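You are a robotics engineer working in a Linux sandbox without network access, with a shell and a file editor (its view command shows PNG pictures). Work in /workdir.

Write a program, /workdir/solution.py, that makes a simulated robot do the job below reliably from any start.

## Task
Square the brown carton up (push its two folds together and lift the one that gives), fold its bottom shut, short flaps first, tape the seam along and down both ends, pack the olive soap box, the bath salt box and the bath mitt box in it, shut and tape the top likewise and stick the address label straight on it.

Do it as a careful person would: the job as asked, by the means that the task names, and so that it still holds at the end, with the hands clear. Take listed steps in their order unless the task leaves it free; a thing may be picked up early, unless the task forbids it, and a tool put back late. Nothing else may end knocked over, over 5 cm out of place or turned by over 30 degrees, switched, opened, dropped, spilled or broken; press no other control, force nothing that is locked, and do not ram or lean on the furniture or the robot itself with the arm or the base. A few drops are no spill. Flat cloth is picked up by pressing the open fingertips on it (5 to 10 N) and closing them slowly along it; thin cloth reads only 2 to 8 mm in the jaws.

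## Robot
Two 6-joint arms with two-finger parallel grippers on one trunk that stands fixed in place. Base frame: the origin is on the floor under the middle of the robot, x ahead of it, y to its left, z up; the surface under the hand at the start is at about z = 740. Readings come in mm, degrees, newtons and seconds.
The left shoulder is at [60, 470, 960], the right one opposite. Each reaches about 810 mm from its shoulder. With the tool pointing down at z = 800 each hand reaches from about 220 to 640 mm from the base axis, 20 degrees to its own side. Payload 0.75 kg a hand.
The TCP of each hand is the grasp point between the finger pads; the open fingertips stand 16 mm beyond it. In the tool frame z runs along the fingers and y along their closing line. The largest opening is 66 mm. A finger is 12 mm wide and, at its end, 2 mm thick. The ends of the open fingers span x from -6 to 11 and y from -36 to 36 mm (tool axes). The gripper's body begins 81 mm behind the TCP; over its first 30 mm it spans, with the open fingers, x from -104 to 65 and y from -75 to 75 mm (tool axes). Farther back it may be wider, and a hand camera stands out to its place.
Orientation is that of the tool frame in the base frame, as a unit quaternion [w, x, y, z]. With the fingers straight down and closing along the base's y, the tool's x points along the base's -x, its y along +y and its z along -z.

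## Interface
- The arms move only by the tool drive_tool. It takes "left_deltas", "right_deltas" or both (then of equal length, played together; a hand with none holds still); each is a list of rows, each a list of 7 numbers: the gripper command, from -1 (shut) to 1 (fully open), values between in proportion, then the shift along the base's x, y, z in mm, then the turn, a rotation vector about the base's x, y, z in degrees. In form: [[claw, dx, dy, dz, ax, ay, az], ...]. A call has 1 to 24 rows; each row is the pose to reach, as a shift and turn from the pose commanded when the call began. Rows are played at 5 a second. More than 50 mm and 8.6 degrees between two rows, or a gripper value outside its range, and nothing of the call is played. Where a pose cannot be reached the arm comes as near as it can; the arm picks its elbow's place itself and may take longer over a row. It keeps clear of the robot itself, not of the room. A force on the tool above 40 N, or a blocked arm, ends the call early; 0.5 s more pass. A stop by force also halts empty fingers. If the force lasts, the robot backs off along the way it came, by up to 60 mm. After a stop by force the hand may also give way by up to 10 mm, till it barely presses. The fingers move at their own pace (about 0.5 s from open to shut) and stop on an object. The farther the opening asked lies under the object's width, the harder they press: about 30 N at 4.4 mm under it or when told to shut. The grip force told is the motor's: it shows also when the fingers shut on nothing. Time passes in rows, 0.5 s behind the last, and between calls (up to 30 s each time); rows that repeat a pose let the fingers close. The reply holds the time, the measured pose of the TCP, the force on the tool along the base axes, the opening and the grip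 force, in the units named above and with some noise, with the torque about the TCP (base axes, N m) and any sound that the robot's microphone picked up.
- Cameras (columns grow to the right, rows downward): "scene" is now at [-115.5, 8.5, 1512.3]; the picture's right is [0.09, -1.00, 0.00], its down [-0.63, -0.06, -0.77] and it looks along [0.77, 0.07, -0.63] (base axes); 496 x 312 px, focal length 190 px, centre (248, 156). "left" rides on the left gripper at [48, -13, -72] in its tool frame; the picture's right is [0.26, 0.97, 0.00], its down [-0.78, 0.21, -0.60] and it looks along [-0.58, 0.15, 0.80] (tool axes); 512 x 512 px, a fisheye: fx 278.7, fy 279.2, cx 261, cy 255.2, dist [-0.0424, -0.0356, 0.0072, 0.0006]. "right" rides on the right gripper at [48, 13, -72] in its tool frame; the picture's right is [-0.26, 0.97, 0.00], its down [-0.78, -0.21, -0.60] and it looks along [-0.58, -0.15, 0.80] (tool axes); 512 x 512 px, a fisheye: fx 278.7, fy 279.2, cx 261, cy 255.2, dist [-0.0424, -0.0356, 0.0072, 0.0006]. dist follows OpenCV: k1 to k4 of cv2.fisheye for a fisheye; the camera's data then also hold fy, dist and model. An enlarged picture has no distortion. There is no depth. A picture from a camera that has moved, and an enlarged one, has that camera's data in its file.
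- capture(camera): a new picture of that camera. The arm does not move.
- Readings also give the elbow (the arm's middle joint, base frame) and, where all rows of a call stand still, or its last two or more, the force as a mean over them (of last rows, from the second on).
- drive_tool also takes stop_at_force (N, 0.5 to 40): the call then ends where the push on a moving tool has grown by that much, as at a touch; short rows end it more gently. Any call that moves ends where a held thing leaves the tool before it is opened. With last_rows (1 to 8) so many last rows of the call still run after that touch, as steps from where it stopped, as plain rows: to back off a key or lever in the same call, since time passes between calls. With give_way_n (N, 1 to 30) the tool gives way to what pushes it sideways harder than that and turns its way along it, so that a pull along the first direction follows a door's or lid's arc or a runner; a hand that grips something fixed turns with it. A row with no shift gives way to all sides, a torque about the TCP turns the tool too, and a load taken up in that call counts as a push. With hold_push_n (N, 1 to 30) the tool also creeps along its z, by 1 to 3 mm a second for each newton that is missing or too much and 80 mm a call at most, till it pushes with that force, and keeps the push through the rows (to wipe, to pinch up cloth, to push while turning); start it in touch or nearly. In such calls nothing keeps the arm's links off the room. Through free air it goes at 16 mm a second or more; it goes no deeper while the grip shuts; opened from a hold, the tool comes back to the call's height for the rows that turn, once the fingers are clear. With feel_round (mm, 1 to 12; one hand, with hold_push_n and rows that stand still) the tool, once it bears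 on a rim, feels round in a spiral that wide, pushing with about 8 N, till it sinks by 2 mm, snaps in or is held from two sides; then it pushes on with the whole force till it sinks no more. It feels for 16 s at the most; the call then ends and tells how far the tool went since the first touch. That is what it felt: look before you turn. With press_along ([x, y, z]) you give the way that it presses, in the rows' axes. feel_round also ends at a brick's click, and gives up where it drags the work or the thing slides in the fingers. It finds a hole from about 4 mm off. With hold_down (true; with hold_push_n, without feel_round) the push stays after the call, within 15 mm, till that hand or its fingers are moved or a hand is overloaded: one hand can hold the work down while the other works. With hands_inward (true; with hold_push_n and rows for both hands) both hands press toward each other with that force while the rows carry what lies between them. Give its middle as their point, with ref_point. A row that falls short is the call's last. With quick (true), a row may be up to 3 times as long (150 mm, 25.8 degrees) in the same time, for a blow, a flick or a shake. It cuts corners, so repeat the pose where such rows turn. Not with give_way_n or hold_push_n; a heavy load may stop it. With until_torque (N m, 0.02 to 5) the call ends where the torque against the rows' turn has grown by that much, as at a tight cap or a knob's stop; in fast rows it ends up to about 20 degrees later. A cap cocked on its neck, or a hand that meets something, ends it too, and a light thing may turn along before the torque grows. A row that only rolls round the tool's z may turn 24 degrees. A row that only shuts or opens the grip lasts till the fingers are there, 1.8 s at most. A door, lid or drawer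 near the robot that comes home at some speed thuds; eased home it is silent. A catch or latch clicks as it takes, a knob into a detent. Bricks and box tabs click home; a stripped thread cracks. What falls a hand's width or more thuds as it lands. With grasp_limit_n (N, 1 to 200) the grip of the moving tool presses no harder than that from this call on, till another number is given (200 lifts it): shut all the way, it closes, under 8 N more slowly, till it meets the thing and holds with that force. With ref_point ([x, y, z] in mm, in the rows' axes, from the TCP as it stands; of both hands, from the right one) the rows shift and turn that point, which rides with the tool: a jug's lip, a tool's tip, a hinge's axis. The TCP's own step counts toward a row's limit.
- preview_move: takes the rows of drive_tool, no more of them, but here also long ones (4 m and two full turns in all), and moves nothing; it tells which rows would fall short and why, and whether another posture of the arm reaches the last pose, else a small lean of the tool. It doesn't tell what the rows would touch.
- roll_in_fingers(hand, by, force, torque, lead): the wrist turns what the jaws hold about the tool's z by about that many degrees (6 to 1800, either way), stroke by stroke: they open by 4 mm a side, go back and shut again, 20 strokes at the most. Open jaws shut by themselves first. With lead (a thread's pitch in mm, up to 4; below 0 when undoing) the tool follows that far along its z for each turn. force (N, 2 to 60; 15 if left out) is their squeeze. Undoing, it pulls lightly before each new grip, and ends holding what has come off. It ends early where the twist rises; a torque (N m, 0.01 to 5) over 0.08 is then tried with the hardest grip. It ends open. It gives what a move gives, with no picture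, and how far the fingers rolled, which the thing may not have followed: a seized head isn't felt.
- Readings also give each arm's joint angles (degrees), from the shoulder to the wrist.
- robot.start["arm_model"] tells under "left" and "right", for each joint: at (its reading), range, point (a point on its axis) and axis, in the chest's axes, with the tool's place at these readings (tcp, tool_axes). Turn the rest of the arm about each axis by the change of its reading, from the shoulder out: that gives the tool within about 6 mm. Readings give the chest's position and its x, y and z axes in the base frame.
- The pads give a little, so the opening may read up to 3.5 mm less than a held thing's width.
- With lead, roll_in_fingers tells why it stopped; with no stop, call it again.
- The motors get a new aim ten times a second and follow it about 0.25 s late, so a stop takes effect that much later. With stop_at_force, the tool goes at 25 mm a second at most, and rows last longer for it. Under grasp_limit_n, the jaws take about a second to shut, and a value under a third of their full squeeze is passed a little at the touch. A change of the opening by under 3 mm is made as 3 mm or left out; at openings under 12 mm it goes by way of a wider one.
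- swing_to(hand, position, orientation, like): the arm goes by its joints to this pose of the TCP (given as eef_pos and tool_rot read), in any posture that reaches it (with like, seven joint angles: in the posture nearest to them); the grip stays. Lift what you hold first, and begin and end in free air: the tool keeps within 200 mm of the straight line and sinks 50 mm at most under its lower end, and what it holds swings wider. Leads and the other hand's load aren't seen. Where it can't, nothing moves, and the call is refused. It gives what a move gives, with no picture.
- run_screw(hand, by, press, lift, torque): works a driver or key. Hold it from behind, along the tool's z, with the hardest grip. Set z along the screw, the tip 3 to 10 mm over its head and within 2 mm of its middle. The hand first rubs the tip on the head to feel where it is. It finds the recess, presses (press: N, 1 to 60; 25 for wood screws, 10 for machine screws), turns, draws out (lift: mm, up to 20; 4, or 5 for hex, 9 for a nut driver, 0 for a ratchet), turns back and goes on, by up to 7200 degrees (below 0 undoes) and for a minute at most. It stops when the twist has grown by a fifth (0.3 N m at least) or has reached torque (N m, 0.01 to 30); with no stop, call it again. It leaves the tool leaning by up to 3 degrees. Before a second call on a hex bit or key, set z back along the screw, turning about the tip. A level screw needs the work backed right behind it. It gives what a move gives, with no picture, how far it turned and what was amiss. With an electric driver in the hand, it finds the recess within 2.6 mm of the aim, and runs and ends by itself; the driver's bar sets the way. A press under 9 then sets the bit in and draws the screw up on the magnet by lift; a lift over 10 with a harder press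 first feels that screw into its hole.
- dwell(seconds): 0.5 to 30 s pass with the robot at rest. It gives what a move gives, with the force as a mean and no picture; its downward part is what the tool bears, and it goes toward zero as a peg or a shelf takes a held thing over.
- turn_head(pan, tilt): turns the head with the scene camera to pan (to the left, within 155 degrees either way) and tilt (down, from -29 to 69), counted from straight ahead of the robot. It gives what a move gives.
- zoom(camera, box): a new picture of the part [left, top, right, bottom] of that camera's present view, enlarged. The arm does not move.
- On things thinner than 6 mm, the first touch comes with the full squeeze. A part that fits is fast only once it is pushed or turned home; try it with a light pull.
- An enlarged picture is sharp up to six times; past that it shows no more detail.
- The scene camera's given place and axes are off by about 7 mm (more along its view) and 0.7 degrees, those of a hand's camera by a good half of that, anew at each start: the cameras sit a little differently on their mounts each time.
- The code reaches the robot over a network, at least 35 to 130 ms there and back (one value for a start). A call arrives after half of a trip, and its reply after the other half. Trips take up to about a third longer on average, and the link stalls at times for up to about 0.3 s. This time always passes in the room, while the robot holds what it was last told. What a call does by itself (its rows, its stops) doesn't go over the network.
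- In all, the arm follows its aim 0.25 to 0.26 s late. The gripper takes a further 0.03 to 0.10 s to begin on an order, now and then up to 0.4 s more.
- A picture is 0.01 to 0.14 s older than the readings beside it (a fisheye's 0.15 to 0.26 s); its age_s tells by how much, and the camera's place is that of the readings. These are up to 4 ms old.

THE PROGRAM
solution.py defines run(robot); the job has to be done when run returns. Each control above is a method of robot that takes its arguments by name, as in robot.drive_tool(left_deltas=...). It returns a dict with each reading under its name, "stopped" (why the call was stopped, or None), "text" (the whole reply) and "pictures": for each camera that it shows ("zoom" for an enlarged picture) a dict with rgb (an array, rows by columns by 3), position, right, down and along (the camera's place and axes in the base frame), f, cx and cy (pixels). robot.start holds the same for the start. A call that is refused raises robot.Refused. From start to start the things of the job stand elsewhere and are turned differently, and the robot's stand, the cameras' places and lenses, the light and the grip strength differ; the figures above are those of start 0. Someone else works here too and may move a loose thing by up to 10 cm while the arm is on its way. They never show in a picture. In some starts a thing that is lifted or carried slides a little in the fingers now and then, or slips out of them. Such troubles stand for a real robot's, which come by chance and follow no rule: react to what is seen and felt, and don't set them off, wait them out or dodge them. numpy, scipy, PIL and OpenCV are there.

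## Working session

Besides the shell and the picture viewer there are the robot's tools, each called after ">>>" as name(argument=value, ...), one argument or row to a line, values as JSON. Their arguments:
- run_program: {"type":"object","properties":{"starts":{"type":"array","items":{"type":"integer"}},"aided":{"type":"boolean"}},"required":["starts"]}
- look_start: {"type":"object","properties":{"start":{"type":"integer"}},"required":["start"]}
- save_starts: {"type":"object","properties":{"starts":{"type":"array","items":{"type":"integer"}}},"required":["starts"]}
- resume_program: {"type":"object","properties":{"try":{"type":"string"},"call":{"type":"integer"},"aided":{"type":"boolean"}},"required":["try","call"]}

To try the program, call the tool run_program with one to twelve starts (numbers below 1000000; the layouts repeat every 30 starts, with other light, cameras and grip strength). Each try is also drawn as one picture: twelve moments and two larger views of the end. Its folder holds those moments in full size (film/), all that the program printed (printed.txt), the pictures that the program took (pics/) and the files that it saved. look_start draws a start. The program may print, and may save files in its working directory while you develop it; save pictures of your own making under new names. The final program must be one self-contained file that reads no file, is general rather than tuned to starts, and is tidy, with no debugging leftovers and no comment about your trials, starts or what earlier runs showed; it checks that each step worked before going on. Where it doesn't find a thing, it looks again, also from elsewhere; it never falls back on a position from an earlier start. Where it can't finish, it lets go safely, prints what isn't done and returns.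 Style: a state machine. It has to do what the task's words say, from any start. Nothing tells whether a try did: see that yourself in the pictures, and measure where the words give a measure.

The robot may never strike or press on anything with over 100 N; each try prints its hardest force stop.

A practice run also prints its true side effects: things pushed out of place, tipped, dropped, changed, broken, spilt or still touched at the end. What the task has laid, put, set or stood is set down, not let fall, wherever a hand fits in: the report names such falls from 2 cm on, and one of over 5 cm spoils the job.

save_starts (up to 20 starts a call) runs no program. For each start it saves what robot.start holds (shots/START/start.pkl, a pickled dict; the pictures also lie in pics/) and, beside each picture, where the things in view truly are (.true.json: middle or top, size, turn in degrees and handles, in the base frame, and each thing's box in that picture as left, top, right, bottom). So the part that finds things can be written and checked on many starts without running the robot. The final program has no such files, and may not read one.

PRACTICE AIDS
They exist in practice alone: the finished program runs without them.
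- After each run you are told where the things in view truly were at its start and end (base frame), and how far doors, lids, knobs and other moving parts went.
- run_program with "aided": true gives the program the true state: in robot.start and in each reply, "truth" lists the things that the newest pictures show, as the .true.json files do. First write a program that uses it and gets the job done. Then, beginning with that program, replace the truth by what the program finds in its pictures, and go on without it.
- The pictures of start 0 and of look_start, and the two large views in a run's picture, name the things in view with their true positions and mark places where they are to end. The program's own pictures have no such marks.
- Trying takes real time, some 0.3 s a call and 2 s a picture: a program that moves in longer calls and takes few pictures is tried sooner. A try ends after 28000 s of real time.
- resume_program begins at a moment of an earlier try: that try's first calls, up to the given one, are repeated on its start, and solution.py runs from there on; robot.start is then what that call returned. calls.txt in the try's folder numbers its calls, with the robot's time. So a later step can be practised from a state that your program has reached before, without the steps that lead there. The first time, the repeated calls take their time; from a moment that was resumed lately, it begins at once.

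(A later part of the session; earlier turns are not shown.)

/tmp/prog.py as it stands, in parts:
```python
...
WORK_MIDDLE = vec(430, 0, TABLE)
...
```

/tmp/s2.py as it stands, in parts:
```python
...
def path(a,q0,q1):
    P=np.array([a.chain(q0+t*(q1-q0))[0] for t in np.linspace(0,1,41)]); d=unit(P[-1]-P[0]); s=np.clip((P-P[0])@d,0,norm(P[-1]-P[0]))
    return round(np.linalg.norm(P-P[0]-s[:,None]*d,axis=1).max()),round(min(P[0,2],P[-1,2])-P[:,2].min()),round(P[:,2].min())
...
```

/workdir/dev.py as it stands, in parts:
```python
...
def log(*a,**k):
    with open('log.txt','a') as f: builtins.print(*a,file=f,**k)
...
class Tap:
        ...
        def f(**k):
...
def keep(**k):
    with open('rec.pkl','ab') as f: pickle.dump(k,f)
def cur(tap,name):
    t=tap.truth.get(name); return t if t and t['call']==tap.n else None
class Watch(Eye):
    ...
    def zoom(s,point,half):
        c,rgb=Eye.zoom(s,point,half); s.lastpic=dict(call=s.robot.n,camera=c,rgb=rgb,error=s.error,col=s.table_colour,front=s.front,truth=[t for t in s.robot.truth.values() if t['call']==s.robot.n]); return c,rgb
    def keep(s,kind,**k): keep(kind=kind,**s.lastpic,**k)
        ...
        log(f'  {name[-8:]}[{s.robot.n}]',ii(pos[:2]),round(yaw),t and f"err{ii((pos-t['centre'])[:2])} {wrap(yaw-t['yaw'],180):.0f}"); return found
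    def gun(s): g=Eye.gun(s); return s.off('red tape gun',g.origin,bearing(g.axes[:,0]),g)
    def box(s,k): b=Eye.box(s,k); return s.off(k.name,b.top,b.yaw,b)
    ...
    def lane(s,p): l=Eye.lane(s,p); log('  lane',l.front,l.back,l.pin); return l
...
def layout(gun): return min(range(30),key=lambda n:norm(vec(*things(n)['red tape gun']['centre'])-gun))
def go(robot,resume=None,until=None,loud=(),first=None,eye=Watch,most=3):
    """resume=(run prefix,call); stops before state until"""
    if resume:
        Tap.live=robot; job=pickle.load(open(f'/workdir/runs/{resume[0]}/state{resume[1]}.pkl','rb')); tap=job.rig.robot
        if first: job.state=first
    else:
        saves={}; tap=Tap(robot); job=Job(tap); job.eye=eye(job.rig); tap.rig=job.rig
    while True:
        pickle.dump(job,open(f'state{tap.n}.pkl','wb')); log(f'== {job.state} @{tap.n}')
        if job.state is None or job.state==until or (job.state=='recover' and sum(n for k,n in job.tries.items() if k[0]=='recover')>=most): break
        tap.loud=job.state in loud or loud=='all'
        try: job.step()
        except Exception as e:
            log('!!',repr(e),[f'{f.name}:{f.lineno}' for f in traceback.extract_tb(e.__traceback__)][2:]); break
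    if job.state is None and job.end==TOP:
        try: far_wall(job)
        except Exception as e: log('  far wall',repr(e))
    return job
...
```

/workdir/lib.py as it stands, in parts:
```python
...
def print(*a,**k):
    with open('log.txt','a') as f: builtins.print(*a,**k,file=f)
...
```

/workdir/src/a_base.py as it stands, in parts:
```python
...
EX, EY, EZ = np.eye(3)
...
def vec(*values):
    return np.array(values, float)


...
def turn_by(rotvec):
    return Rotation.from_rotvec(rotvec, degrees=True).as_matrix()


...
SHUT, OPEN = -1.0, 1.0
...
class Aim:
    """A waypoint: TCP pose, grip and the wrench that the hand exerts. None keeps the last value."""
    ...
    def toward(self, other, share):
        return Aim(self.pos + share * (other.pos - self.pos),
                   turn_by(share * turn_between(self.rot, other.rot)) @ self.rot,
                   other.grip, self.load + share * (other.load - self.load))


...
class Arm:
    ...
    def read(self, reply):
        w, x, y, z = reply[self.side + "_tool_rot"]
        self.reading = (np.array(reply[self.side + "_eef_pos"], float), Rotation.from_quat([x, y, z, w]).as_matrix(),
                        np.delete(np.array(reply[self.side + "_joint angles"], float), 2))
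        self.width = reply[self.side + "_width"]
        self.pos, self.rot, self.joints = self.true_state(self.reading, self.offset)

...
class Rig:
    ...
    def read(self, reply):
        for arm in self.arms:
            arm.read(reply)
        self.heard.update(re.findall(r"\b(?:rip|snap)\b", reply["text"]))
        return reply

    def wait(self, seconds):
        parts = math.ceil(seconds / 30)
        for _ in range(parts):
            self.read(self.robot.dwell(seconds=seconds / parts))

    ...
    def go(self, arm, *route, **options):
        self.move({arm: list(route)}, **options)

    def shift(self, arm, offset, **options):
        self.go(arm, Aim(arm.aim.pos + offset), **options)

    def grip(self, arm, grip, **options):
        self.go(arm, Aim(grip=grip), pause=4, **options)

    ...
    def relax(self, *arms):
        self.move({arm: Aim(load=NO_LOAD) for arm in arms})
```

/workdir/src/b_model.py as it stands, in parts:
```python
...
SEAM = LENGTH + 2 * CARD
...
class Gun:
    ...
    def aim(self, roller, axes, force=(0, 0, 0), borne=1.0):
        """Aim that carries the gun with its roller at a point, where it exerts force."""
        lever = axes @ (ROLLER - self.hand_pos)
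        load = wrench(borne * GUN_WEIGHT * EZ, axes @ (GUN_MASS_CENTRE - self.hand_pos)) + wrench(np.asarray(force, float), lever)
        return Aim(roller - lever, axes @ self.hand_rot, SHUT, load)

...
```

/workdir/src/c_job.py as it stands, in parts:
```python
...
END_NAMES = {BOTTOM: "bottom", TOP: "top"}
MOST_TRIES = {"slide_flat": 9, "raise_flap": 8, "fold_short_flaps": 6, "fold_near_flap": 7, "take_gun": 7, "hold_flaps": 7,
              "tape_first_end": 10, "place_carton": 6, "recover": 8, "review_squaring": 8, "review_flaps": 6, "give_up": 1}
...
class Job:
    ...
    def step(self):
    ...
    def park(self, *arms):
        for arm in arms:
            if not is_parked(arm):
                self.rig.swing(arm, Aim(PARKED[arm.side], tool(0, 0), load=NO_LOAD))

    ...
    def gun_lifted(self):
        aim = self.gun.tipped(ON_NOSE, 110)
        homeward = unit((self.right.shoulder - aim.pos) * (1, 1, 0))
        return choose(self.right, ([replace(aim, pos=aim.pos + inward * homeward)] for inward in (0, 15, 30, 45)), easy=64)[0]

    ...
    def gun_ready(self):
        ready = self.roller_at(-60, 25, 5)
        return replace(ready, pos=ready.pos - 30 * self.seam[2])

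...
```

View /workdir/v/a.png

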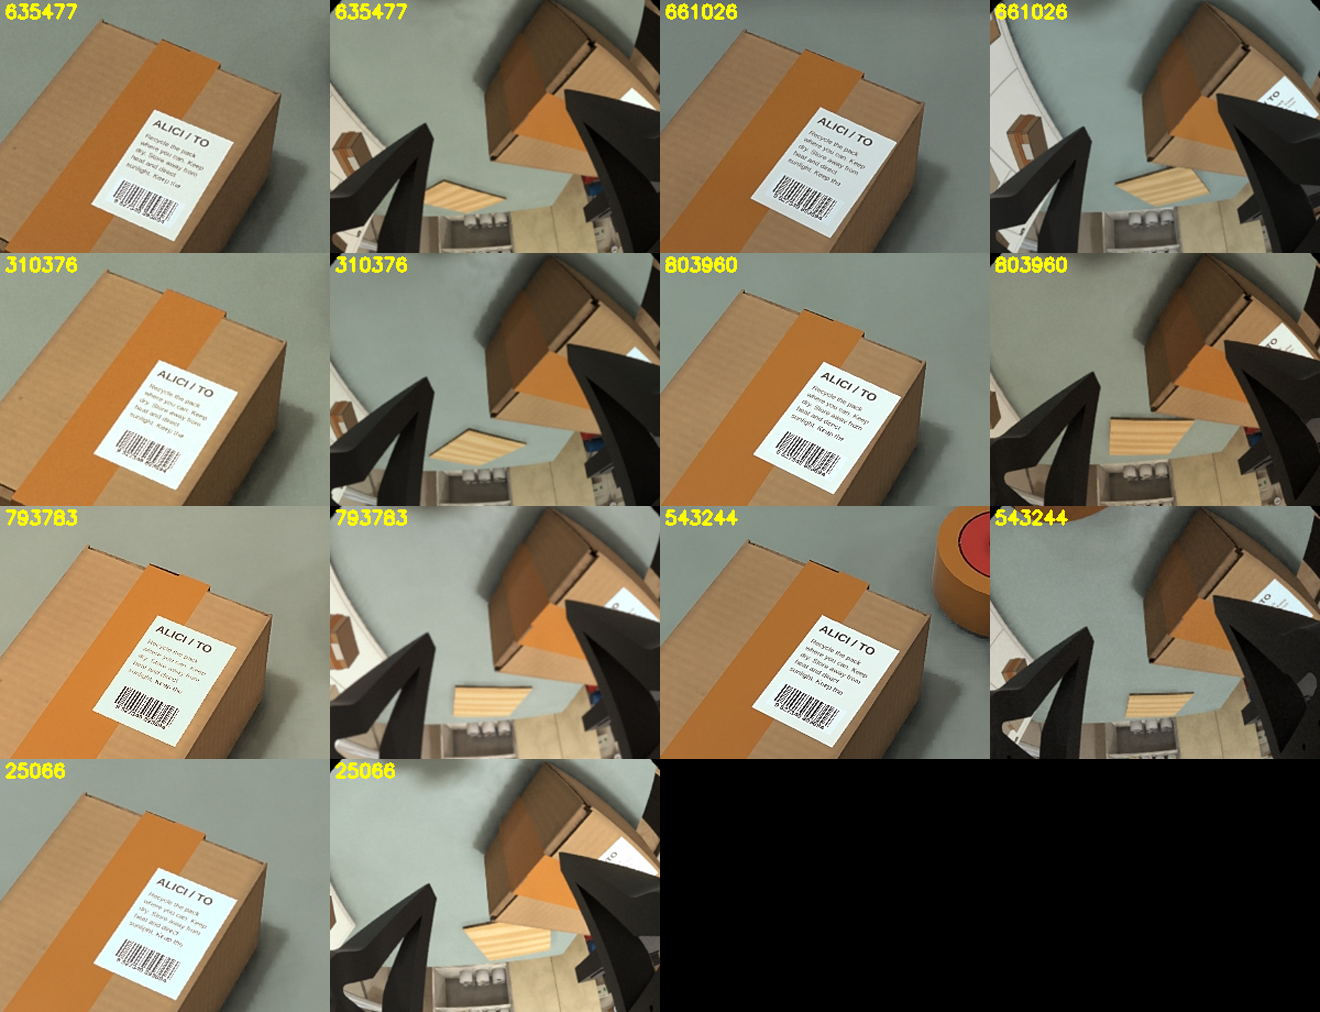

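```bash
cd /workdir
cat >> dev.py <<'E'
def drop(job,mode):
    """practice only: open the jaws at a point of the carry"""
    rig,a,at=job.rig,job.right,job.roller_at
    if mode=='home': rig.go(a,job.gun_lifted(),step=20)
    if mode=='mid': l,r=job.gun_lifted(),job.gun_ready(); rig.go(a,Aim((l.pos+r.pos)/2,turn_by(rotvec(r.rot@l.rot.T)/2)@l.rot,SHUT,r.load),step=20)
    if mode in('wall','over','near'): job.state='hold_flaps'; job.step()
    if mode=='wall': rig.go(a,at(-42,-55,3),step=12)
    if mode in('over','near'):
        rig.relax(job.left); rig.shift(job.left,20*EZ-50*job.left.aim.rot[:,2],step=10); job.park(job.left); rig.go(a,at(-30,85,0),at(SEAM-60,85,-20),step=12)
    if mode=='near': rig.go(a,at(SEAM+60,60,0),step=12)
    with suppress(Trouble): rig.grip(a,OPEN); rig.wait(1)
    with suppress(Trouble): rig.grip(a,SHUT)
    job.state='recover'
def after(job,until=None,loud=(),most=5):
    tap=job.rig.robot
    while True:
        pickle.dump(job,open(f'state{tap.n}.pkl','wb')); log(f'== {job.state} @{tap.n}')
        if job.state is None or job.state==until or (job.state=='recover' and sum(n for k,n in job.tries.items() if k[0]=='recover')>=most): break
        tap.loud=job.state in loud or loud=='all'
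        try: job.step()
        except Exception as e:
            log('!!',repr(e),[f'{f.name}:{f.lineno}' for f in traceback.extract_tb(e.__traceback__)][2:]); break
def fallen(job):
    e=job.eye; e.zoom(WORK_MIDDLE,760); t=cur(e.robot,'red tape gun'); e.keep('fallen wide',carton=job.carton,lane=job.lane); log('  fallen',t)
    if t: e.zoom(vec(*t['centre']),270); e.keep('fallen',carton=job.carton,lane=job.lane)
E
grep -n "^def \|^class \|    def " src/a_base.py | cut -c1-140; python3 -c "
import random
for l in range(30): pass
print([random.randrange(1000000) for _ in range(12)])"
```

```text
24:class Trouble(Exception):
28:def vec(*values):
32:def norm(v):
36:def unit(v):
40:def sin(angle):
44:def cos(angle):
48:def heading(angle):
52:def bearing(v):
56:def wrap(angle, period=360.0):
60:def turn_by(rotvec):
64:def turn(axis, angle):
68:def turn_between(start, end):
72:def tool(azimuth, tilt, roll=0.0):
77:def tool_along(fingers, closing):
83:def tool_leaning(direction, lean, sideways=0.0, closing=None):
90:def rolled(rot, angle):
94:def wrench(force, lever=(0, 0, 0)):
119:def hand_balls(aim):
123:def trunk_gap(aim):
128:def hand_gap(one, other):
133:def jaws(width):
138:class Aim:
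145:    def after(self, last):
149:    def toward(self, other, share):
155:def filled_in(aims, last):
164:def tip_at(point, rot, force=(0, 0, 0), grip=None):
170:class Arm:
176:    def __init__(self, side):
185:    def read(self, reply):
192:    def true_state(self, reading, offset):
197:    def as_read(self, q):
200:    def as_sent(self, q):
204:    def nearest_press(self, rot, force):
209:    def adopt_reading(self, grip):
214:    def set_offset(self, offset):
221:    def tip(self):
225:    def lag(self):
228:    def chain(self, q):
242:    def solve(self, pos, rot, near=None, flex_sign=1):
263:    def bend(self, aim):
267:    def least_bend(self, aims, flex_sign=1, beside=None):
287:    def joint_line(self, q):
294:    def halfway(self, aim, q):
304:    def yielding(self, q, load):
309:    def sag_and_friction(self, q):
318:    def advance(self, aim, q=None):
330:    def is_one_row(self, start, end):
334:    def deltas(self, rows):
339:    def correct(self):
350:def sample(track, time):
356:def eased(tracks, start, end, care):
373:class Rig:
376:    def __init__(self, robot):
385:    def arms(self):
388:    def read(self, reply):
394:    def wait(self, seconds):
399:    def swing(self, arm, aim, flex_sign=1):
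407:    def swing_joints(self, arm, aim, q, splits=2):
428:    def move(self, routes, step=28.0, swivel=6.0, pause=0, **options):
442:    def play(self, rows, options, care=1):
463:    def remainder(self, tracks, first):
472:    def give_up(self, reason):
477:    def go(self, arm, *route, **options):
480:    def shift(self, arm, offset, **options):
483:    def grip(self, arm, grip, **options):
486:    def settle(self, *arms, tolerance=1.0):
498:    def lower(self, arms, most, step=3.0):
507:    def press(self, arm, force):
511:    def relax(self, *arms):
[965516, 136452, 56016, 565669, 52411, 708420, 51653, 654048, 523772, 343279, 409486, 877454]
```

```bash
cd /workdir && python3 - <<'E'
import re
s=open('dev.py').read()
s=s.replace("l,r=job.gun_lifted(),job.gun_ready(); rig.go(a,Aim((l.pos+r.pos)/2,turn_by(rotvec(r.rot@l.rot.T)/2)@l.rot,SHUT,r.load),step=20)","rig.go(a,job.gun_lifted().toward(job.gun_ready(),0.5),step=20)")
open('dev.py','w').write(s)
E
sed -n 136,162p src/a_base.py; sed -n 428,512p src/a_base.py
cat > solution.py <<'E'
import sys; sys.path.insert(0,'/workdir')
from dev import *
MODES={26:'home',12:'mid',6:'mid',19:'ready',1:'ready',0:'wall',23:'wall',18:'over',2:'near',16:'ready'}
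def run(robot):
    job=go(robot,until='hold_flaps')
    mode=MODES.get(layout(job.lane.gun.origin),'ready'); log('  mode',mode)
    drop(job,mode); after(job,until='take_gun'); fallen(job)
E
```

```text
@dataclass
class Aim:
    """A waypoint: TCP pose, grip and the wrench that the hand exerts. None keeps the last value."""
    pos: np.ndarray = None
    rot: np.ndarray = None
    grip: float = None
    load: np.ndarray = None

    def after(self, last):
        pairs = zip(vars(self).values(), vars(last).values())
        return Aim(*(old if new is None else new for new, old in pairs))

    def toward(self, other, share):
        return Aim(self.pos + share * (other.pos - self.pos),
                   turn_by(share * turn_between(self.rot, other.rot)) @ self.rot,
                   other.grip, self.load + share * (other.load - self.load))


def filled_in(aims, last):
    """The aims, with more between those that lie far apart."""
    for i, aim in enumerate(aims):
        aim = aim.after(last)
        count = math.ceil(max(norm(aim.pos - last.pos) / 50, norm(turn_between(last.rot, aim.rot)) / 15)) if i else 1
        yield from (last.toward(aim, j / count) for j in range(1, count))
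        yield (last := aim)

    def move(self, routes, step=28.0, swivel=6.0, pause=0, **options):
        """Drive the arms along their waypoints together, in rows of at most step and swivel."""
        routes = {arm: route if isinstance(route, list) else [route] for arm, route in routes.items()}
        rows = {arm: [] for arm in routes}
        for i in range(max(map(len, routes.values()))):
            legs = {arm: (arm.aim, route[min(i, len(route) - 1)].after(arm.aim)) for arm, route in routes.items()}
            count = max(max(norm(b.pos - a.pos) / step, norm(turn_between(a.rot, b.rot)) / swivel,
                            norm(b.load[:3] - a.load[:3]) / 4, 1) for a, b in legs.values())
            count = math.ceil(count - 1e-6)
            for arm, (a, b) in legs.items():
                for j in range(count):
                    rows[arm].append(np.append(arm.advance(a.toward(b, (j + 1) / count)), b.grip))
        self.play({arm: poses + poses[-1:] * pause for arm, poses in rows.items()}, options)

    def play(self, rows, options, care=1):
        """Send rows of joint angles and grip. After a stop by force, go on more gently, twice at most."""
        tracks = {arm: np.array([np.append(arm.commanded, track[0][6]), *track]) for arm, track in rows.items()}
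        end, now = len(next(iter(rows.values()))), 0.0
        while now < end:
            times = eased(tracks, now, end, care)
            deltas = {arm.side + "_deltas": arm.deltas([sample(track, t) for t in times]) for arm, track in tracks.items()}
            reply = self.read(self.robot.drive_tool(**deltas, **options))
            forced = re.search(r"row (\d+).*the force on the tool passed", reply["stopped"] or "")
            if forced and care < 4:
                return self.play(self.remainder(tracks, max(int(times[int(forced[1]) - 1]) - 2, 0)), options, 2 * care)
            for arm in tracks:
                arm.trunk_due += 3 * bool(re.search(arm.side + " hand out of reach.*body", reply["text"]))
            askew = re.search(r"row (\d+): [^;]*; short by [0-2]\.\d mm and [0-5]\.\d degrees", reply["text"])
            if reply["stopped"] or ("out of reach" in reply["text"] and not askew):
                self.give_up(reply["stopped"] or "out of reach")
            now = times[int(askew[1]) - 1 if askew else -1]
            for arm, track in tracks.items():
                arm.commanded = sample(track, now)[:6]
                arm.sent = arm.as_sent(arm.commanded)

    def remainder(self, tracks, first):
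        """Rows that lead both arms from where they were stopped back onto their tracks."""
        count, rows = len(next(iter(tracks.values()))) - first, {}
        for arm in self.arms:
            rest = tracks[arm][first:] if arm in tracks else np.tile(np.append(arm.commanded, arm.aim.grip), (count, 1))
            rows[arm] = [*np.linspace(np.append(arm.joints, rest[0, 6]), rest[0], 4)[1:-1], *rest]
            arm.commanded, arm.sent = arm.joints, arm.reading[:2]
        return rows

    def give_up(self, reason):
        for arm in self.arms:
            arm.adopt_reading(arm.aim.grip)
        raise Trouble(f"a move was stopped ({reason})")

    def go(self, arm, *route, **options):
        self.move({arm: list(route)}, **options)

    def shift(self, arm, offset, **options):
        self.go(arm, Aim(arm.aim.pos + offset), **options)

    def grip(self, arm, grip, **options):
        self.go(arm, Aim(grip=grip), pause=4, **options)

    def settle(self, *arms, tolerance=1.0):
        for rounds in range(4):
            astray = [arm for arm in arms if norm(arm.lag) > tolerance]
            if not astray:
                return
            for arm in astray:
                if norm(arm.lag) < 14:
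                    arm.correct()
                elif rounds:
                    self.give_up("something is in the way")
            self.move({arm: Aim() for arm in astray})

    def lower(self, arms, most, step=3.0):
        """Sink till the hands, or what they hold, are borne; tells whether it came to that."""
        for _ in range(math.ceil(most / step)):
            before = [arm.pos[2] for arm in arms]
            self.move({arm: Aim(arm.aim.pos - step * EZ) for arm in arms}, pause=1)
            if any(z - arm.pos[2] < 0.35 * step and arm.lag[2] < -3.5 for z, arm in zip(before, arms)):
                return True
        return False

    def press(self, arm, force):
        """Push with the fingertips from where they are."""
        self.go(arm, tip_at(arm.pos + TIP * arm.aim.rot[:, 2], arm.aim.rot, force))

    def relax(self, *arms):
        self.move({arm: Aim(load=NO_LOAD) for arm in arms})
```

>>> run_program(
  starts=[965516,136452,56016,565669,52411,708420,51653,654048,523772,409486],
  aided=true,
)

```text
start 965516: the program ran to its end; ended at 435 s after 255 calls; force stops 0; side effects: none; picture: runs/099_start965516/film.png
truly, at the start (base frame, mm): olive soap box middle [635.0, 429.0, 776.0], turned 139.0 degrees; brown carton inside top [441.0, 107.0, 813.0], turned -81.0 degrees; bath salt box middle [554.0, 397.0, 781.0], turned 139.0 degrees; bath mitt box middle [528.0, 315.0, 779.0], turned 139.0 degrees; address label middle [474.0, -440.0, 815.0], turned -84.0 degrees; brown carton back bottom flap middle [421.0, -38.0, 751.0], turned to 0.0 degrees (shut 90.0, open 0.0); brown carton back wall middle [504.0, -25.0, 751.0], turned to 178.0 degrees (shut 90.0, open 0.0); brown carton front bottom flap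 middle [400.0, 100.0, 742.0], turned to 0.0 degrees (shut 90.0, open 0.0); brown carton left bottom flap middle [399.0, 131.0, 748.0], turned to 0.0 degrees (shut 90.0, open 0.0); brown carton left wall middle [478.0, 143.0, 748.0], turned to 2.0 degrees (shut 90.0, open 0.0); brown carton back top flap middle [587.0, -12.0, 751.0], turned to 0.0 degrees (shut 90.0, open 0.0); red tape gun middle [527.0, -228.0, 769.0], turned 0.0 degrees; brown carton left top flap middle [557.0, 155.0, 748.0], turned to 0.0 degrees (shut 90.0, open 0.0)
truly, at the end (base frame, mm): brown carton middle [352.0, -89.0, 859.0], turned -26.0 degrees; olive soap box middle [635.0, 429.0, 776.0], turned 139.0 degrees; bath salt box middle [554.0, 397.0, 781.0], turned 139.0 degrees; bath mitt box middle [528.0, 315.0, 779.0], turned 139.0 degrees; address label middle [474.0, -440.0, 815.0], turned -84.0 degrees
truly, parts that move: brown carton back bottom flap turns from 90 (shut) to 0 (open) degrees: 0 at the start, -88.5 to 90.3 on the way, 52.2 at the end; brown carton back wall turns from 90 (shut) to 0 (open) degrees: 178 at the start, 45 to 178 on the way, 90.5 at the end; brown carton front bottom flap turns from 90 (shut) to 0 (open) degrees: 0 at the start, -1.4 to 90.6 on the way, 52.4 at the end; brown carton left bottom flap turns from 90 (shut) to 0 (open) degrees: 0 at the start, 0 to 122.3 on the way, 87.3 at the end; brown carton left wall turns from 90 (shut) to 0 (open) degrees: 2 at the start, 2 to 135 on the way, 89.5 at the end; brown carton back top flap turns from 90 (shut) to 0 (open) degrees: 0 at the start, -1.7 to 2.1 on the way, 0.6 at the end; brown carton left top flap turns from 90 (shut) to 0 (open) degrees: 0 at the start, 0 to 0 on the way, 0 at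 the end; brown carton right bottom flap turns from 90 (shut) to 0 (open) degrees: -0 at the start, -3.2 to 110.8 on the way, 87.2 at the end

start 136452: the program ran to its end; ended at 421 s after 251 calls; force stops 0; side effects: none; picture: runs/099_start136452/film.png
truly, at the start (base frame, mm): brown carton middle [385.0, 28.0, 742.0], turned -84.0 degrees; olive soap box middle [571.0, 327.0, 776.0], turned 115.0 degrees; brown carton inside top [343.0, 24.0, 813.0], turned -84.0 degrees; bath salt box middle [484.0, 330.0, 781.0], turned 115.0 degrees; bath mitt box middle [428.0, 266.0, 779.0], turned 115.0 degrees; address label middle [405.0, -483.0, 815.0], turned -67.0 degrees; gift board middle [492.0, 312.0, 744.0], turned 115.0 degrees; brown carton back bottom flap middle [317.0, -120.0, 751.0], turned to 0.0 degrees (shut 90.0, open 0.0); brown carton back wall middle [400.0, -111.0, 751.0], turned to 178.0 degrees (shut 90.0, open 0.0); brown carton front bottom flap middle [302.0, 19.0, 742.0], turned to 0.0 degrees (shut 90.0, open 0.0); brown carton left bottom flap middle [302.0, 49.0, 748.0], turned to 0.0 degrees (shut 90.0, open 0.0); brown carton left wall middle [382.0, 58.0, 748.0], turned to 2.0 degrees (shut 90.0, open 0.0); brown carton back top flap middle [484.0, -102.0, 751.0], turned to 0.0 degrees (shut 90.0, open 0.0); brown carton front top flap middle [468.0, 38.0, 742.0], turned to 0.0 degrees (shut 90.0, open 0.0); brown carton left top flap middle [461.0, 67.0, 748.0], turned to 0.0 degrees (shut 90.0, open 0.0); red tape gun middle [446.0, -283.0, 769.0], turned -7.0 degrees
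truly, at the end (base frame, mm): brown carton middle [322.0, -74.0, 859.0], turned -27.0 degrees; olive soap box middle [571.0, 327.0, 776.0], turned 115.0 degrees; bath salt box middle [484.0, 330.0, 781.0], turned 115.0 degrees; bath mitt box middle [428.0, 266.0, 779.0], turned 115.0 degrees; address label middle [405.0, -483.0, 815.0], turned -67.0 degrees; label feeder middle [440.0, -468.0, 777.0], turned -67.0 degrees
truly, parts that move: brown carton back bottom flap turns from 90 (shut) to 0 (open) degrees: 0 at the start, -83.6 to 90.3 on the way, 52.1 at the end; brown carton back wall turns from 90 (shut) to 0 (open) degrees: 178 at the start, 45 to 178 on the way, 90.3 at the end; brown carton front bottom flap turns from 90 (shut) to 0 (open) degrees: 0 at the start, -1.3 to 90.5 on the way, 52.4 at the end; brown carton left bottom flap turns from 90 (shut) to 0 (open) degrees: 0 at the start, 0 to 124.5 on the way, 87.1 at the end; brown carton left wall turns from 90 (shut) to 0 (open) degrees: 2 at the start, 2 to 135 on the way, 89.7 at the end; brown carton back top flap turns from 90 (shut) to 0 (open) degrees: 0 at the start, -1.4 to 1.5 on the way, 0.8 at the end; brown carton front top flap turns from 90 (shut) to 0 (open) degrees: 0 at the start, -0.8 to 2.9 on the way, 0.9 at the end; brown carton left top flap turns from 90 (shut) to 0 (open) degrees: 0 at the start, 0 to 0 on the way, 0 at the end

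start 56016: the program ran to its end; ended at 429 s after 264 calls; force stops 0; side effects: none; picture: runs/099_start56016/film.png
truly, at the start (base frame, mm): brown carton middle [372.0, 65.0, 742.0], turned -95.0 degrees; olive soap box middle [434.0, 441.0, 776.0], turned -156.0 degrees; brown carton inside top [330.0, 69.0, 813.0], turned -95.0 degrees; bath salt box middle [430.0, 353.0, 781.0], turned -156.0 degrees; bath mitt box middle [493.0, 296.0, 779.0], turned -156.0 degrees; address label middle [432.0, -455.0, 815.0], turned -90.0 degrees; brown carton back bottom flap middle [275.0, -67.0, 751.0], turned to 0.0 degrees (shut 90.0, open 0.0); brown carton back wall middle [358.0, -75.0, 751.0], turned to 178.0 degrees (shut 90.0, open 0.0); brown carton left bottom flap middle [295.0, 102.0, 748.0], turned to 0.0 degrees (shut 90.0, open 0.0); brown carton left wall middle [375.0, 95.0, 748.0], turned to 2.0 degrees (shut 90.0, open 0.0); brown carton front bottom flap middle [288.0, 73.0, 742.0], turned to 0.0 degrees (shut 90.0, open 0.0); brown carton back top flap middle [442.0, -83.0, 751.0], turned to 0.0 degrees (shut 90.0, open 0.0); gift board middle [448.0, 361.0, 744.0], turned -156.0 degrees; brown carton left top flap middle [454.0, 87.0, 748.0], turned to 0.0 degrees (shut 90.0, open 0.0); brown carton front top flap middle [455.0, 57.0, 742.0], turned to 0.0 degrees (shut 90.0, open 0.0); red tape gun middle [420.0, -310.0, 769.0], turned 0.0 degrees
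truly, at the end (base frame, mm): brown carton middle [312.0, -68.0, 859.0], turned -30.0 degrees; olive soap box middle [434.0, 441.0, 776.0], turned -156.0 degrees; brown carton inside top [348.0, -6.0, 901.0], turned -30.0 degrees; bath salt box middle [430.0, 353.0, 781.0], turned -156.0 degrees; bath mitt box middle [493.0, 296.0, 779.0], turned -156.0 degrees; address label middle [432.0, -455.0, 815.0], turned -90.0 degrees; label feeder middle [470.0, -455.0, 777.0], turned -90.0 degrees
truly, parts that move: brown carton back bottom flap turns from 90 (shut) to 0 (open) degrees: 0 at the start, -82 to 90.3 on the way, 52.2 at the end; brown carton back wall turns from 90 (shut) to 0 (open) degrees: 178 at the start, 45 to 178 on the way, 91 at the end; brown carton left bottom flap turns from 90 (shut) to 0 (open) degrees: 0 at the start, 0 to 120.4 on the way, 87.6 at the end; brown carton left wall turns from 90 (shut) to 0 (open) degrees: 2 at the start, 2 to 135 on the way, 89 at the end; brown carton front bottom flap turns from 90 (shut) to 0 (open) degrees: 0 at the start, -1.4 to 90.7 on the way, 52.4 at the end; brown carton back top flap turns from 90 (shut) to 0 (open) degrees: 0 at the start, -0.2 to 2.9 on the way, 0.4 at the end; brown carton left top flap turns from 90 (shut) to 0 (open) degrees: 0 at the start, 0 to 0 on the way, 0 at the end; brown carton front top flap turns from 90 (shut) to 0 (open) degrees: 0 at the start, -2.2 to 1.2 on the way, 0.6 at the end

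start 565669: the program ran to its end; ended at 432 s after 258 calls; force stops 0; side effects: none; picture: runs/099_start565669/film.png
truly, at the start (base frame, mm): brown carton middle [433.0, 194.0, 742.0], turned -85.0 degrees; olive soap box middle [508.0, 499.0, 776.0], turned 121.0 degrees; brown carton inside top [392.0, 190.0, 813.0], turned -85.0 degrees; bath salt box middle [420.0, 493.0, 781.0], turned 121.0 degrees; bath mitt box middle [371.0, 423.0, 779.0], turned 121.0 degrees; address label middle [473.0, -387.0, 815.0], turned -96.0 degrees; brown carton back bottom flap middle [362.0, 47.0, 751.0], turned to 0.0 degrees (shut 90.0, open 0.0); brown carton back wall middle [446.0, 54.0, 751.0], turned to 178.0 degrees (shut 90.0, open 0.0); brown carton front bottom flap middle [350.0, 186.0, 742.0], turned to 0.0 degrees (shut 90.0, open 0.0); brown carton back top flap middle [529.0, 61.0, 751.0], turned to 0.0 degrees (shut 90.0, open 0.0); brown carton left bottom flap middle [351.0, 217.0, 748.0], turned to 0.0 degrees (shut 90.0, open 0.0); brown carton left wall middle [431.0, 224.0, 748.0], turned to 2.0 degrees (shut 90.0, open 0.0); gift board middle [430.0, 476.0, 744.0], turned 121.0 degrees; red tape gun middle [464.0, -230.0, 769.0], turned 2.0 degrees; brown carton left top flap middle [510.0, 230.0, 748.0], turned to 0.0 degrees (shut 90.0, open 0.0)
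truly, at the end (base frame, mm): brown carton middle [281.0, -47.0, 859.0], turned -32.0 degrees; olive soap box middle [508.0, 499.0, 776.0], turned 121.0 degrees; bath salt box middle [420.0, 493.0, 781.0], turned 121.0 degrees; bath mitt box middle [371.0, 423.0, 779.0], turned 121.0 degrees; address label middle [473.0, -387.0, 815.0], turned -96.0 degrees; gift board middle [430.0, 476.0, 744.0], turned 121.0 degrees
truly, parts that move: brown carton back bottom flap turns from 90 (shut) to 0 (open) degrees: 0 at the start, -87.9 to 90.3 on the way, 52.2 at the end; brown carton back wall turns from 90 (shut) to 0 (open) degrees: 178 at the start, 45 to 178 on the way, 91.2 at the end; brown carton front bottom flap turns from 90 (shut) to 0 (open) degrees: 0 at the start, -1.5 to 90.7 on the way, 52.4 at the end; brown carton back top flap turns from 90 (shut) to 0 (open) degrees: 0 at the start, 0 to 3.2 on the way, 0.9 at the end; brown carton left bottom flap turns from 90 (shut) to 0 (open) degrees: 0 at the start, 0 to 122.9 on the way, 87.8 at the end; brown carton left wall turns from 90 (shut) to 0 (open) degrees: 2 at the start, 2 to 135 on the way, 88.8 at the end; brown carton left top flap turns from 90 (shut) to 0 (open) degrees: 0 at the start, 0 to 0 on the way, 0 at the end; brown carton front top flap turns from 90 (shut) to 0 (open) degrees: 0 at the start, -1.9 to 0.8 on the way, 0.7 at the end

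start 52411: the program ran to its end; ended at 463 s after 306 calls; force stops 0; side effects: parcel is still touched; picture: runs/099_start52411/film.png
truly, at the start (base frame, mm): olive soap box middle [603.0, 348.0, 776.0], turned 19.0 degrees; brown carton inside top [472.0, 128.0, 813.0], turned -95.0 degrees; bath salt box middle [616.0, 435.0, 781.0], turned 19.0 degrees; bath mitt box middle [558.0, 497.0, 779.0], turned 19.0 degrees; address label middle [478.0, -431.0, 815.0], turned -99.0 degrees; brown carton back bottom flap middle [417.0, -7.0, 751.0], turned to 0.0 degrees (shut 90.0, open 0.0); brown carton back wall middle [500.0, -15.0, 751.0], turned to 178.0 degrees (shut 90.0, open 0.0); brown carton front bottom flap middle [430.0, 132.0, 742.0], turned to 0.0 degrees (shut 90.0, open 0.0); brown carton left bottom flap middle [437.0, 161.0, 748.0], turned to 0.0 degrees (shut 90.0, open 0.0); brown carton back top flap middle [584.0, -23.0, 751.0], turned to 0.0 degrees (shut 90.0, open 0.0); brown carton left wall middle [516.0, 154.0, 748.0], turned to 2.0 degrees (shut 90.0, open 0.0); red tape gun middle [531.0, -242.0, 769.0], turned -1.0 degrees; brown carton front top flap middle [597.0, 116.0, 742.0], turned to 0.0 degrees (shut 90.0, open 0.0); brown carton left top flap middle [596.0, 147.0, 748.0], turned to 0.0 degrees (shut 90.0, open 0.0); gift board middle [597.0, 428.0, 744.0], turned 19.0 degrees
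truly, at the end (base frame, mm): brown carton middle [235.0, -32.0, 846.0], turned -53.0 degrees; olive soap box middle [603.0, 348.0, 776.0], turned 19.0 degrees; brown carton inside top [281.0, 13.0, 899.0], turned -53.0 degrees; bath salt box middle [616.0, 435.0, 781.0], turned 19.0 degrees; bath mitt box middle [558.0, 497.0, 779.0], turned 19.0 degrees; address label middle [478.0, -431.0, 815.0], turned -99.0 degrees
truly, parts that move: brown carton back bottom flap turns from 90 (shut) to 0 (open) degrees: 0 at the start, -84.4 to 90.3 on the way, 51.6 at the end; brown carton back wall turns from 90 (shut) to 0 (open) degrees: 178 at the start, 45 to 178 on the way, 90.1 at the end; brown carton front bottom flap turns from 90 (shut) to 0 (open) degrees: 0 at the start, -1.5 to 90.6 on the way, 51.7 at the end; brown carton left bottom flap turns from 90 (shut) to 0 (open) degrees: 0 at the start, 0 to 126.3 on the way, 86.9 at the end; brown carton back top flap turns from 90 (shut) to 0 (open) degrees: 0 at the start, -1.7 to 2.9 on the way, 0.6 at the end; brown carton left wall turns from 90 (shut) to 0 (open) degrees: 2 at the start, 2 to 135 on the way, 89.8 at the end; brown carton front top flap turns from 90 (shut) to 0 (open) degrees: 0 at the start, -1.6 to 3 on the way, 1 at the end; brown carton left top flap turns from 90 (shut) to 0 (open) degrees: 0 at the start, 0 to 0 on the way, 0 at the end

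start 708420: the program ran to its end; ended at 480 s after 270 calls; force stops 1, the hardest at 40 N; side effects: none; picture: runs/099_start708420/film.png
truly, at the start (base frame, mm): brown carton middle [391.0, 262.0, 742.0], turned -69.0 degrees; olive soap box middle [541.0, 544.0, 776.0], turned 111.0 degrees; brown carton inside top [352.0, 247.0, 813.0], turned -69.0 degrees; bath salt box middle [454.0, 553.0, 781.0], turned 111.0 degrees; bath mitt box middle [394.0, 492.0, 779.0], turned 111.0 degrees; address label middle [409.0, -316.0, 815.0], turned -117.0 degrees; brown carton back bottom flap middle [362.0, 101.0, 751.0], turned to 0.0 degrees (shut 90.0, open 0.0); brown carton back wall middle [441.0, 131.0, 751.0], turned to 178.0 degrees (shut 90.0, open 0.0); brown carton front bottom flap middle [313.0, 232.0, 742.0], turned to 0.0 degrees (shut 90.0, open 0.0); brown carton left bottom flap middle [305.0, 261.0, 748.0], turned to 0.0 degrees (shut 90.0, open 0.0); gift board middle [461.0, 534.0, 744.0], turned 111.0 degrees; red tape gun middle [424.0, -161.0, 769.0], turned 1.0 degrees; brown carton left wall middle [380.0, 290.0, 748.0], turned to 2.0 degrees (shut 90.0, open 0.0); brown carton back top flap middle [519.0, 161.0, 751.0], turned to 0.0 degrees (shut 90.0, open 0.0); brown carton left top flap middle [455.0, 318.0, 748.0], turned to 0.0 degrees (shut 90.0, open 0.0); brown carton front top flap middle [469.0, 292.0, 742.0], turned to 0.0 degrees (shut 90.0, open 0.0)
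truly, at the end (base frame, mm): brown carton middle [328.0, -35.0, 859.0], turned -25.0 degrees; olive soap box middle [541.0, 544.0, 776.0], turned 111.0 degrees; bath salt box middle [454.0, 553.0, 781.0], turned 111.0 degrees; bath mitt box middle [394.0, 492.0, 779.0], turned 111.0 degrees; address label middle [409.0, -316.0, 815.0], turned -117.0 degrees; gift board middle [461.0, 534.0, 744.0], turned 111.0 degrees
truly, parts that move: brown carton back bottom flap turns from 90 (shut) to 0 (open) degrees: 0 at the start, -73.1 to 90.3 on the way, 52.5 at the end; brown carton back wall turns from 90 (shut) to 0 (open) degrees: 178 at the start, 45 to 178 on the way, 91.1 at the end; brown carton front bottom flap turns from 90 (shut) to 0 (open) degrees: 0 at the start, -1.5 to 90.4 on the way, 52.6 at the end; brown carton left bottom flap turns from 90 (shut) to 0 (open) degrees: 0 at the start, 0 to 123.5 on the way, 87.7 at the end; brown carton left wall turns from 90 (shut) to 0 (open) degrees: 2 at the start, 2 to 135 on the way, 88.9 at the end; brown carton back top flap turns from 90 (shut) to 0 (open) degrees: 0 at the start, -1.8 to 1.6 on the way, 0.6 at the end; brown carton left top flap turns from 90 (shut) to 0 (open) degrees: 0 at the start, 0 to 0 on the way, 0 at the end; brown carton front top flap turns from 90 (shut) to 0 (open) degrees: 0 at the start, -0.7 to 3.3 on the way, 1.1 at the end

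start 51653: the program ran to its end; ended at 435 s after 266 calls; force stops 0; side effects: none; picture: runs/099_start51653/film.png
truly, at the start (base frame, mm): brown carton middle [453.0, 92.0, 742.0], turned -92.0 degrees; olive soap box middle [582.0, 370.0, 776.0], turned 118.0 degrees; brown carton inside top [411.0, 94.0, 813.0], turned -92.0 degrees; bath salt box middle [494.0, 369.0, 781.0], turned 118.0 degrees; bath mitt box middle [442.0, 301.0, 779.0], turned 118.0 degrees; address label middle [428.0, -436.0, 815.0], turned -76.0 degrees; brown carton back bottom flap middle [365.0, -45.0, 751.0], turned to 0.0 degrees (shut 90.0, open 0.0); brown carton back wall middle [449.0, -48.0, 751.0], turned to 178.0 degrees (shut 90.0, open 0.0); red tape gun middle [429.0, -237.0, 769.0], turned 4.0 degrees; gift board middle [503.0, 351.0, 744.0], turned 118.0 degrees; brown carton back top flap middle [533.0, -50.0, 751.0], turned to 0.0 degrees (shut 90.0, open 0.0); brown carton front bottom flap middle [370.0, 95.0, 742.0], turned to 0.0 degrees (shut 90.0, open 0.0); brown carton left bottom flap middle [374.0, 125.0, 748.0], turned to 0.0 degrees (shut 90.0, open 0.0); brown carton left wall middle [454.0, 122.0, 748.0], turned to 2.0 degrees (shut 90.0, open 0.0); brown carton front top flap middle [537.0, 90.0, 742.0], turned to 0.0 degrees (shut 90.0, open 0.0); brown carton left top flap middle [534.0, 120.0, 748.0], turned to 0.0 degrees (shut 90.0, open 0.0)
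truly, at the end (base frame, mm): brown carton middle [319.0, -61.0, 859.0], turned -28.0 degrees; olive soap box middle [582.0, 370.0, 776.0], turned 118.0 degrees; bath salt box middle [494.0, 369.0, 781.0], turned 118.0 degrees; bath mitt box middle [442.0, 301.0, 779.0], turned 118.0 degrees; address label middle [428.0, -436.0, 815.0], turned -76.0 degrees; label feeder middle [465.0, -426.0, 777.0], turned -76.0 degrees
truly, parts that move: brown carton back bottom flap turns from 90 (shut) to 0 (open) degrees: 0 at the start, -86.7 to 90.3 on the way, 52.5 at the end; brown carton back wall turns from 90 (shut) to 0 (open) degrees: 178 at the start, 45 to 178 on the way, 91.3 at the end; brown carton back top flap turns from 90 (shut) to 0 (open) degrees: 0 at the start, -0.1 to 2.9 on the way, 0.3 at the end; brown carton front bottom flap turns from 90 (shut) to 0 (open) degrees: 0 at the start, -1.5 to 90.6 on the way, 52.5 at the end; brown carton left bottom flap turns from 90 (shut) to 0 (open) degrees: 0 at the start, 0 to 121.4 on the way, 87.8 at the end; brown carton left wall turns from 90 (shut) to 0 (open) degrees: 2 at the start, 2 to 135 on the way, 88.7 at the end; brown carton front top flap turns from 90 (shut) to 0 (open) degrees: 0 at the start, -1.7 to 2 on the way, 1.2 at the end; brown carton left top flap turns from 90 (shut) to 0 (open) degrees: 0 at the start, 0 to 0 on the way, 0 at the end

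start 654048: the program ran to its end; ended at 449 s after 255 calls; force stops 0; side effects: none; picture: runs/099_start654048/film.png
truly, at the start (base frame, mm): brown carton middle [450.0, 112.0, 742.0], turned -83.0 degrees; olive soap box middle [532.0, 284.0, 776.0], turned 5.0 degrees; brown carton inside top [409.0, 107.0, 813.0], turned -83.0 degrees; bath salt box middle [566.0, 365.0, 781.0], turned 5.0 degrees; bath mitt box middle [525.0, 440.0, 779.0], turned 5.0 degrees; address label middle [424.0, -397.0, 815.0], turned -62.0 degrees; brown carton back bottom flap middle [385.0, -37.0, 751.0], turned to 0.0 degrees (shut 90.0, open 0.0); brown carton back wall middle [468.0, -27.0, 751.0], turned to 178.0 degrees (shut 90.0, open 0.0); brown carton front bottom flap middle [367.0, 101.0, 742.0], turned to 0.0 degrees (shut 90.0, open 0.0); brown carton left bottom flap middle [367.0, 132.0, 748.0], turned to 0.0 degrees (shut 90.0, open 0.0); brown carton left wall middle [446.0, 142.0, 748.0], turned to 2.0 degrees (shut 90.0, open 0.0); brown carton back top flap middle [551.0, -16.0, 751.0], turned to 0.0 degrees (shut 90.0, open 0.0); red tape gun middle [464.0, -197.0, 769.0], turned -2.0 degrees; brown carton front top flap middle [533.0, 122.0, 742.0], turned to 0.0 degrees (shut 90.0, open 0.0); brown carton left top flap middle [526.0, 152.0, 748.0], turned to 0.0 degrees (shut 90.0, open 0.0); gift board middle [546.0, 363.0, 744.0], turned 5.0 degrees
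truly, at the end (base frame, mm): brown carton middle [346.0, -13.0, 859.0], turned -30.0 degrees; olive soap box middle [532.0, 284.0, 776.0], turned 5.0 degrees; brown carton inside top [381.0, 50.0, 901.0], turned -30.0 degrees; bath salt box middle [566.0, 365.0, 781.0], turned 5.0 degrees; bath mitt box middle [525.0, 440.0, 779.0], turned 5.0 degrees; address label middle [424.0, -397.0, 815.0], turned -62.0 degrees
truly, parts that move: brown carton back bottom flap turns from 90 (shut) to 0 (open) degrees: 0 at the start, -82.5 to 90.3 on the way, 51.9 at the end; brown carton back wall turns from 90 (shut) to 0 (open) degrees: 178 at the start, 45 to 178 on the way, 90.1 at the end; brown carton front bottom flap turns from 90 (shut) to 0 (open) degrees: 0 at the start, -0.7 to 90.7 on the way, 51.9 at the end; brown carton left bottom flap turns from 90 (shut) to 0 (open) degrees: 0 at the start, 0 to 124.6 on the way, 86.9 at the end; brown carton left wall turns from 90 (shut) to 0 (open) degrees: 2 at the start, 2 to 135 on the way, 89.9 at the end; brown carton back top flap turns from 90 (shut) to 0 (open) degrees: 0 at the start, -0.1 to 4.2 on the way, 1.8 at the end; brown carton front top flap turns from 90 (shut) to 0 (open) degrees: 0 at the start, -1.6 to 3.1 on the way, 0.1 at the end; brown carton left top flap turns from 90 (shut) to 0 (open) degrees: 0 at the start, 0 to 0 on the way, 0 at the end

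start 523772: the program ran to its end; ended at 451 s after 262 calls; force stops 0; side effects: none; picture: runs/099_start523772/film.png
truly, at the start (base frame, mm): olive soap box middle [475.0, 310.0, 776.0], turned 98.0 degrees; brown carton inside top [437.0, 89.0, 813.0], turned -108.0 degrees; bath salt box middle [393.0, 339.0, 781.0], turned 98.0 degrees; bath mitt box middle [320.0, 294.0, 779.0], turned 98.0 degrees; address label middle [467.0, -453.0, 815.0], turned -77.0 degrees; brown carton back bottom flap middle [355.0, -32.0, 751.0], turned to 0.0 degrees (shut 90.0, open 0.0); brown carton back wall middle [435.0, -57.0, 751.0], turned to 178.0 degrees (shut 90.0, open 0.0); brown carton front bottom flap middle [398.0, 102.0, 742.0], turned to 0.0 degrees (shut 90.0, open 0.0); brown carton back top flap middle [515.0, -82.0, 751.0], turned to 0.0 degrees (shut 90.0, open 0.0); brown carton left bottom flap middle [411.0, 129.0, 748.0], turned to 0.0 degrees (shut 90.0, open 0.0); brown carton left wall middle [487.0, 105.0, 748.0], turned to 2.0 degrees (shut 90.0, open 0.0); brown carton front top flap middle [557.0, 51.0, 742.0], turned to 0.0 degrees (shut 90.0, open 0.0); gift board middle [395.0, 320.0, 744.0], turned 98.0 degrees; brown carton left top flap middle [563.0, 81.0, 748.0], turned to 0.0 degrees (shut 90.0, open 0.0); red tape gun middle [479.0, -286.0, 769.0], turned -3.0 degrees; carton leaflet middle [779.0, -36.0, 873.0], turned -96.0 degrees
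truly, at the end (base frame, mm): brown carton middle [511.0, -184.0, 859.0], turned -35.0 degrees; olive soap box middle [475.0, 310.0, 776.0], turned 98.0 degrees; brown carton inside top [552.0, -126.0, 901.0], turned -35.0 degrees; bath salt box middle [393.0, 339.0, 781.0], turned 98.0 degrees; bath mitt box middle [320.0, 294.0, 779.0], turned 98.0 degrees; address label middle [467.0, -453.0, 815.0], turned -77.0 degrees
truly, parts that move: brown carton back bottom flap turns from 90 (shut) to 0 (open) degrees: 0 at the start, -82.5 to 90.3 on the way, 50.5 at the end; brown carton back wall turns from 90 (shut) to 0 (open) degrees: 178 at the start, 45 to 178 on the way, 91.3 at the end; brown carton front bottom flap turns from 90 (shut) to 0 (open) degrees: 0 at the start, -1.4 to 90.5 on the way, 52 at the end; brown carton back top flap turns from 90 (shut) to 0 (open) degrees: 0 at the start, -0.7 to 1.9 on the way, 0.5 at the end; brown carton left bottom flap turns from 90 (shut) to 0 (open) degrees: 0 at the start, 0 to 122 on the way, 86.8 at the end; brown carton left wall turns from 90 (shut) to 0 (open) degrees: 2 at the start, 2 to 135 on the way, 90 at the end; brown carton front top flap turns from 90 (shut) to 0 (open) degrees: 0 at the start, -0.8 to 2.5 on the way, 1.2 at the end; brown carton left top flap turns from 90 (shut) to 0 (open) degrees: 0 at the start, 0 to 0 on the way, 0 at the end

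start 409486: the program ran to its end; ended at 472 s after 272 calls; force stops 0; side effects: none; picture: runs/099_start409486/film.png
truly, at the start (base frame, mm): brown carton middle [400.0, 15.0, 742.0], turned -64.0 degrees; olive soap box middle [431.0, 401.0, 776.0], turned -169.0 degrees; brown carton inside top [362.0, -4.0, 813.0], turned -64.0 degrees; bath salt box middle [407.0, 317.0, 781.0], turned -169.0 degrees; bath mitt box middle [457.0, 247.0, 779.0], turned -169.0 degrees; address label middle [440.0, -510.0, 815.0], turned -118.0 degrees; gift board middle [427.0, 321.0, 744.0], turned -169.0 degrees; brown carton left bottom flap middle [315.0, 6.0, 748.0], turned to 0.0 degrees (shut 90.0, open 0.0); brown carton front bottom flap middle [325.0, -22.0, 742.0], turned to 0.0 degrees (shut 90.0, open 0.0); brown carton back bottom flap middle [387.0, -148.0, 751.0], turned to 0.0 degrees (shut 90.0, open 0.0); brown carton left top flap middle [459.0, 77.0, 748.0], turned to 0.0 degrees (shut 90.0, open 0.0); brown carton left wall middle [387.0, 42.0, 748.0], turned to 2.0 degrees (shut 90.0, open 0.0); brown carton back wall middle [462.0, -111.0, 751.0], turned to 178.0 degrees (shut 90.0, open 0.0); brown carton front top flap middle [475.0, 52.0, 742.0], turned to 0.0 degrees (shut 90.0, open 0.0); brown carton back top flap middle [537.0, -73.0, 751.0], turned to 0.0 degrees (shut 90.0, open 0.0); red tape gun middle [441.0, -326.0, 769.0], turned -11.0 degrees
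truly, at the end (base frame, mm): brown carton middle [309.0, -60.0, 859.0], turned -28.0 degrees; olive soap box middle [431.0, 401.0, 776.0], turned -169.0 degrees; brown carton inside top [342.0, 4.0, 901.0], turned -28.0 degrees; bath salt box middle [407.0, 317.0, 781.0], turned -169.0 degrees; bath mitt box middle [457.0, 247.0, 779.0], turned -169.0 degrees; address label middle [440.0, -510.0, 815.0], turned -118.0 degrees; label feeder middle [473.0, -528.0, 777.0], turned -118.0 degrees
truly, parts that move: brown carton left bottom flap turns from 90 (shut) to 0 (open) degrees: 0 at the start, 0 to 122.7 on the way, 87.2 at the end; brown carton front bottom flap turns from 90 (shut) to 0 (open) degrees: 0 at the start, -1.5 to 90.6 on the way, 52.3 at the end; brown carton back bottom flap turns from 90 (shut) to 0 (open) degrees: 0 at the start, -97.8 to 90.3 on the way, 49.2 at the end; brown carton left top flap turns from 90 (shut) to 0 (open) degrees: 0 at the start, 0 to 0 on the way, 0 at the end; brown carton left wall turns from 90 (shut) to 0 (open) degrees: 2 at the start, 2 to 135 on the way, 89.5 at the end; brown carton back wall turns from 90 (shut) to 0 (open) degrees: 178 at the start, 45 to 178 on the way, 90.5 at the end; brown carton front top flap turns from 90 (shut) to 0 (open) degrees: 0 at the start, -1.7 to 3.6 on the way, 1.1 at the end; brown carton back top flap turns from 90 (shut) to 0 (open) degrees: 0 at the start, -0.8 to 3.5 on the way, 1.5 at the end
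```

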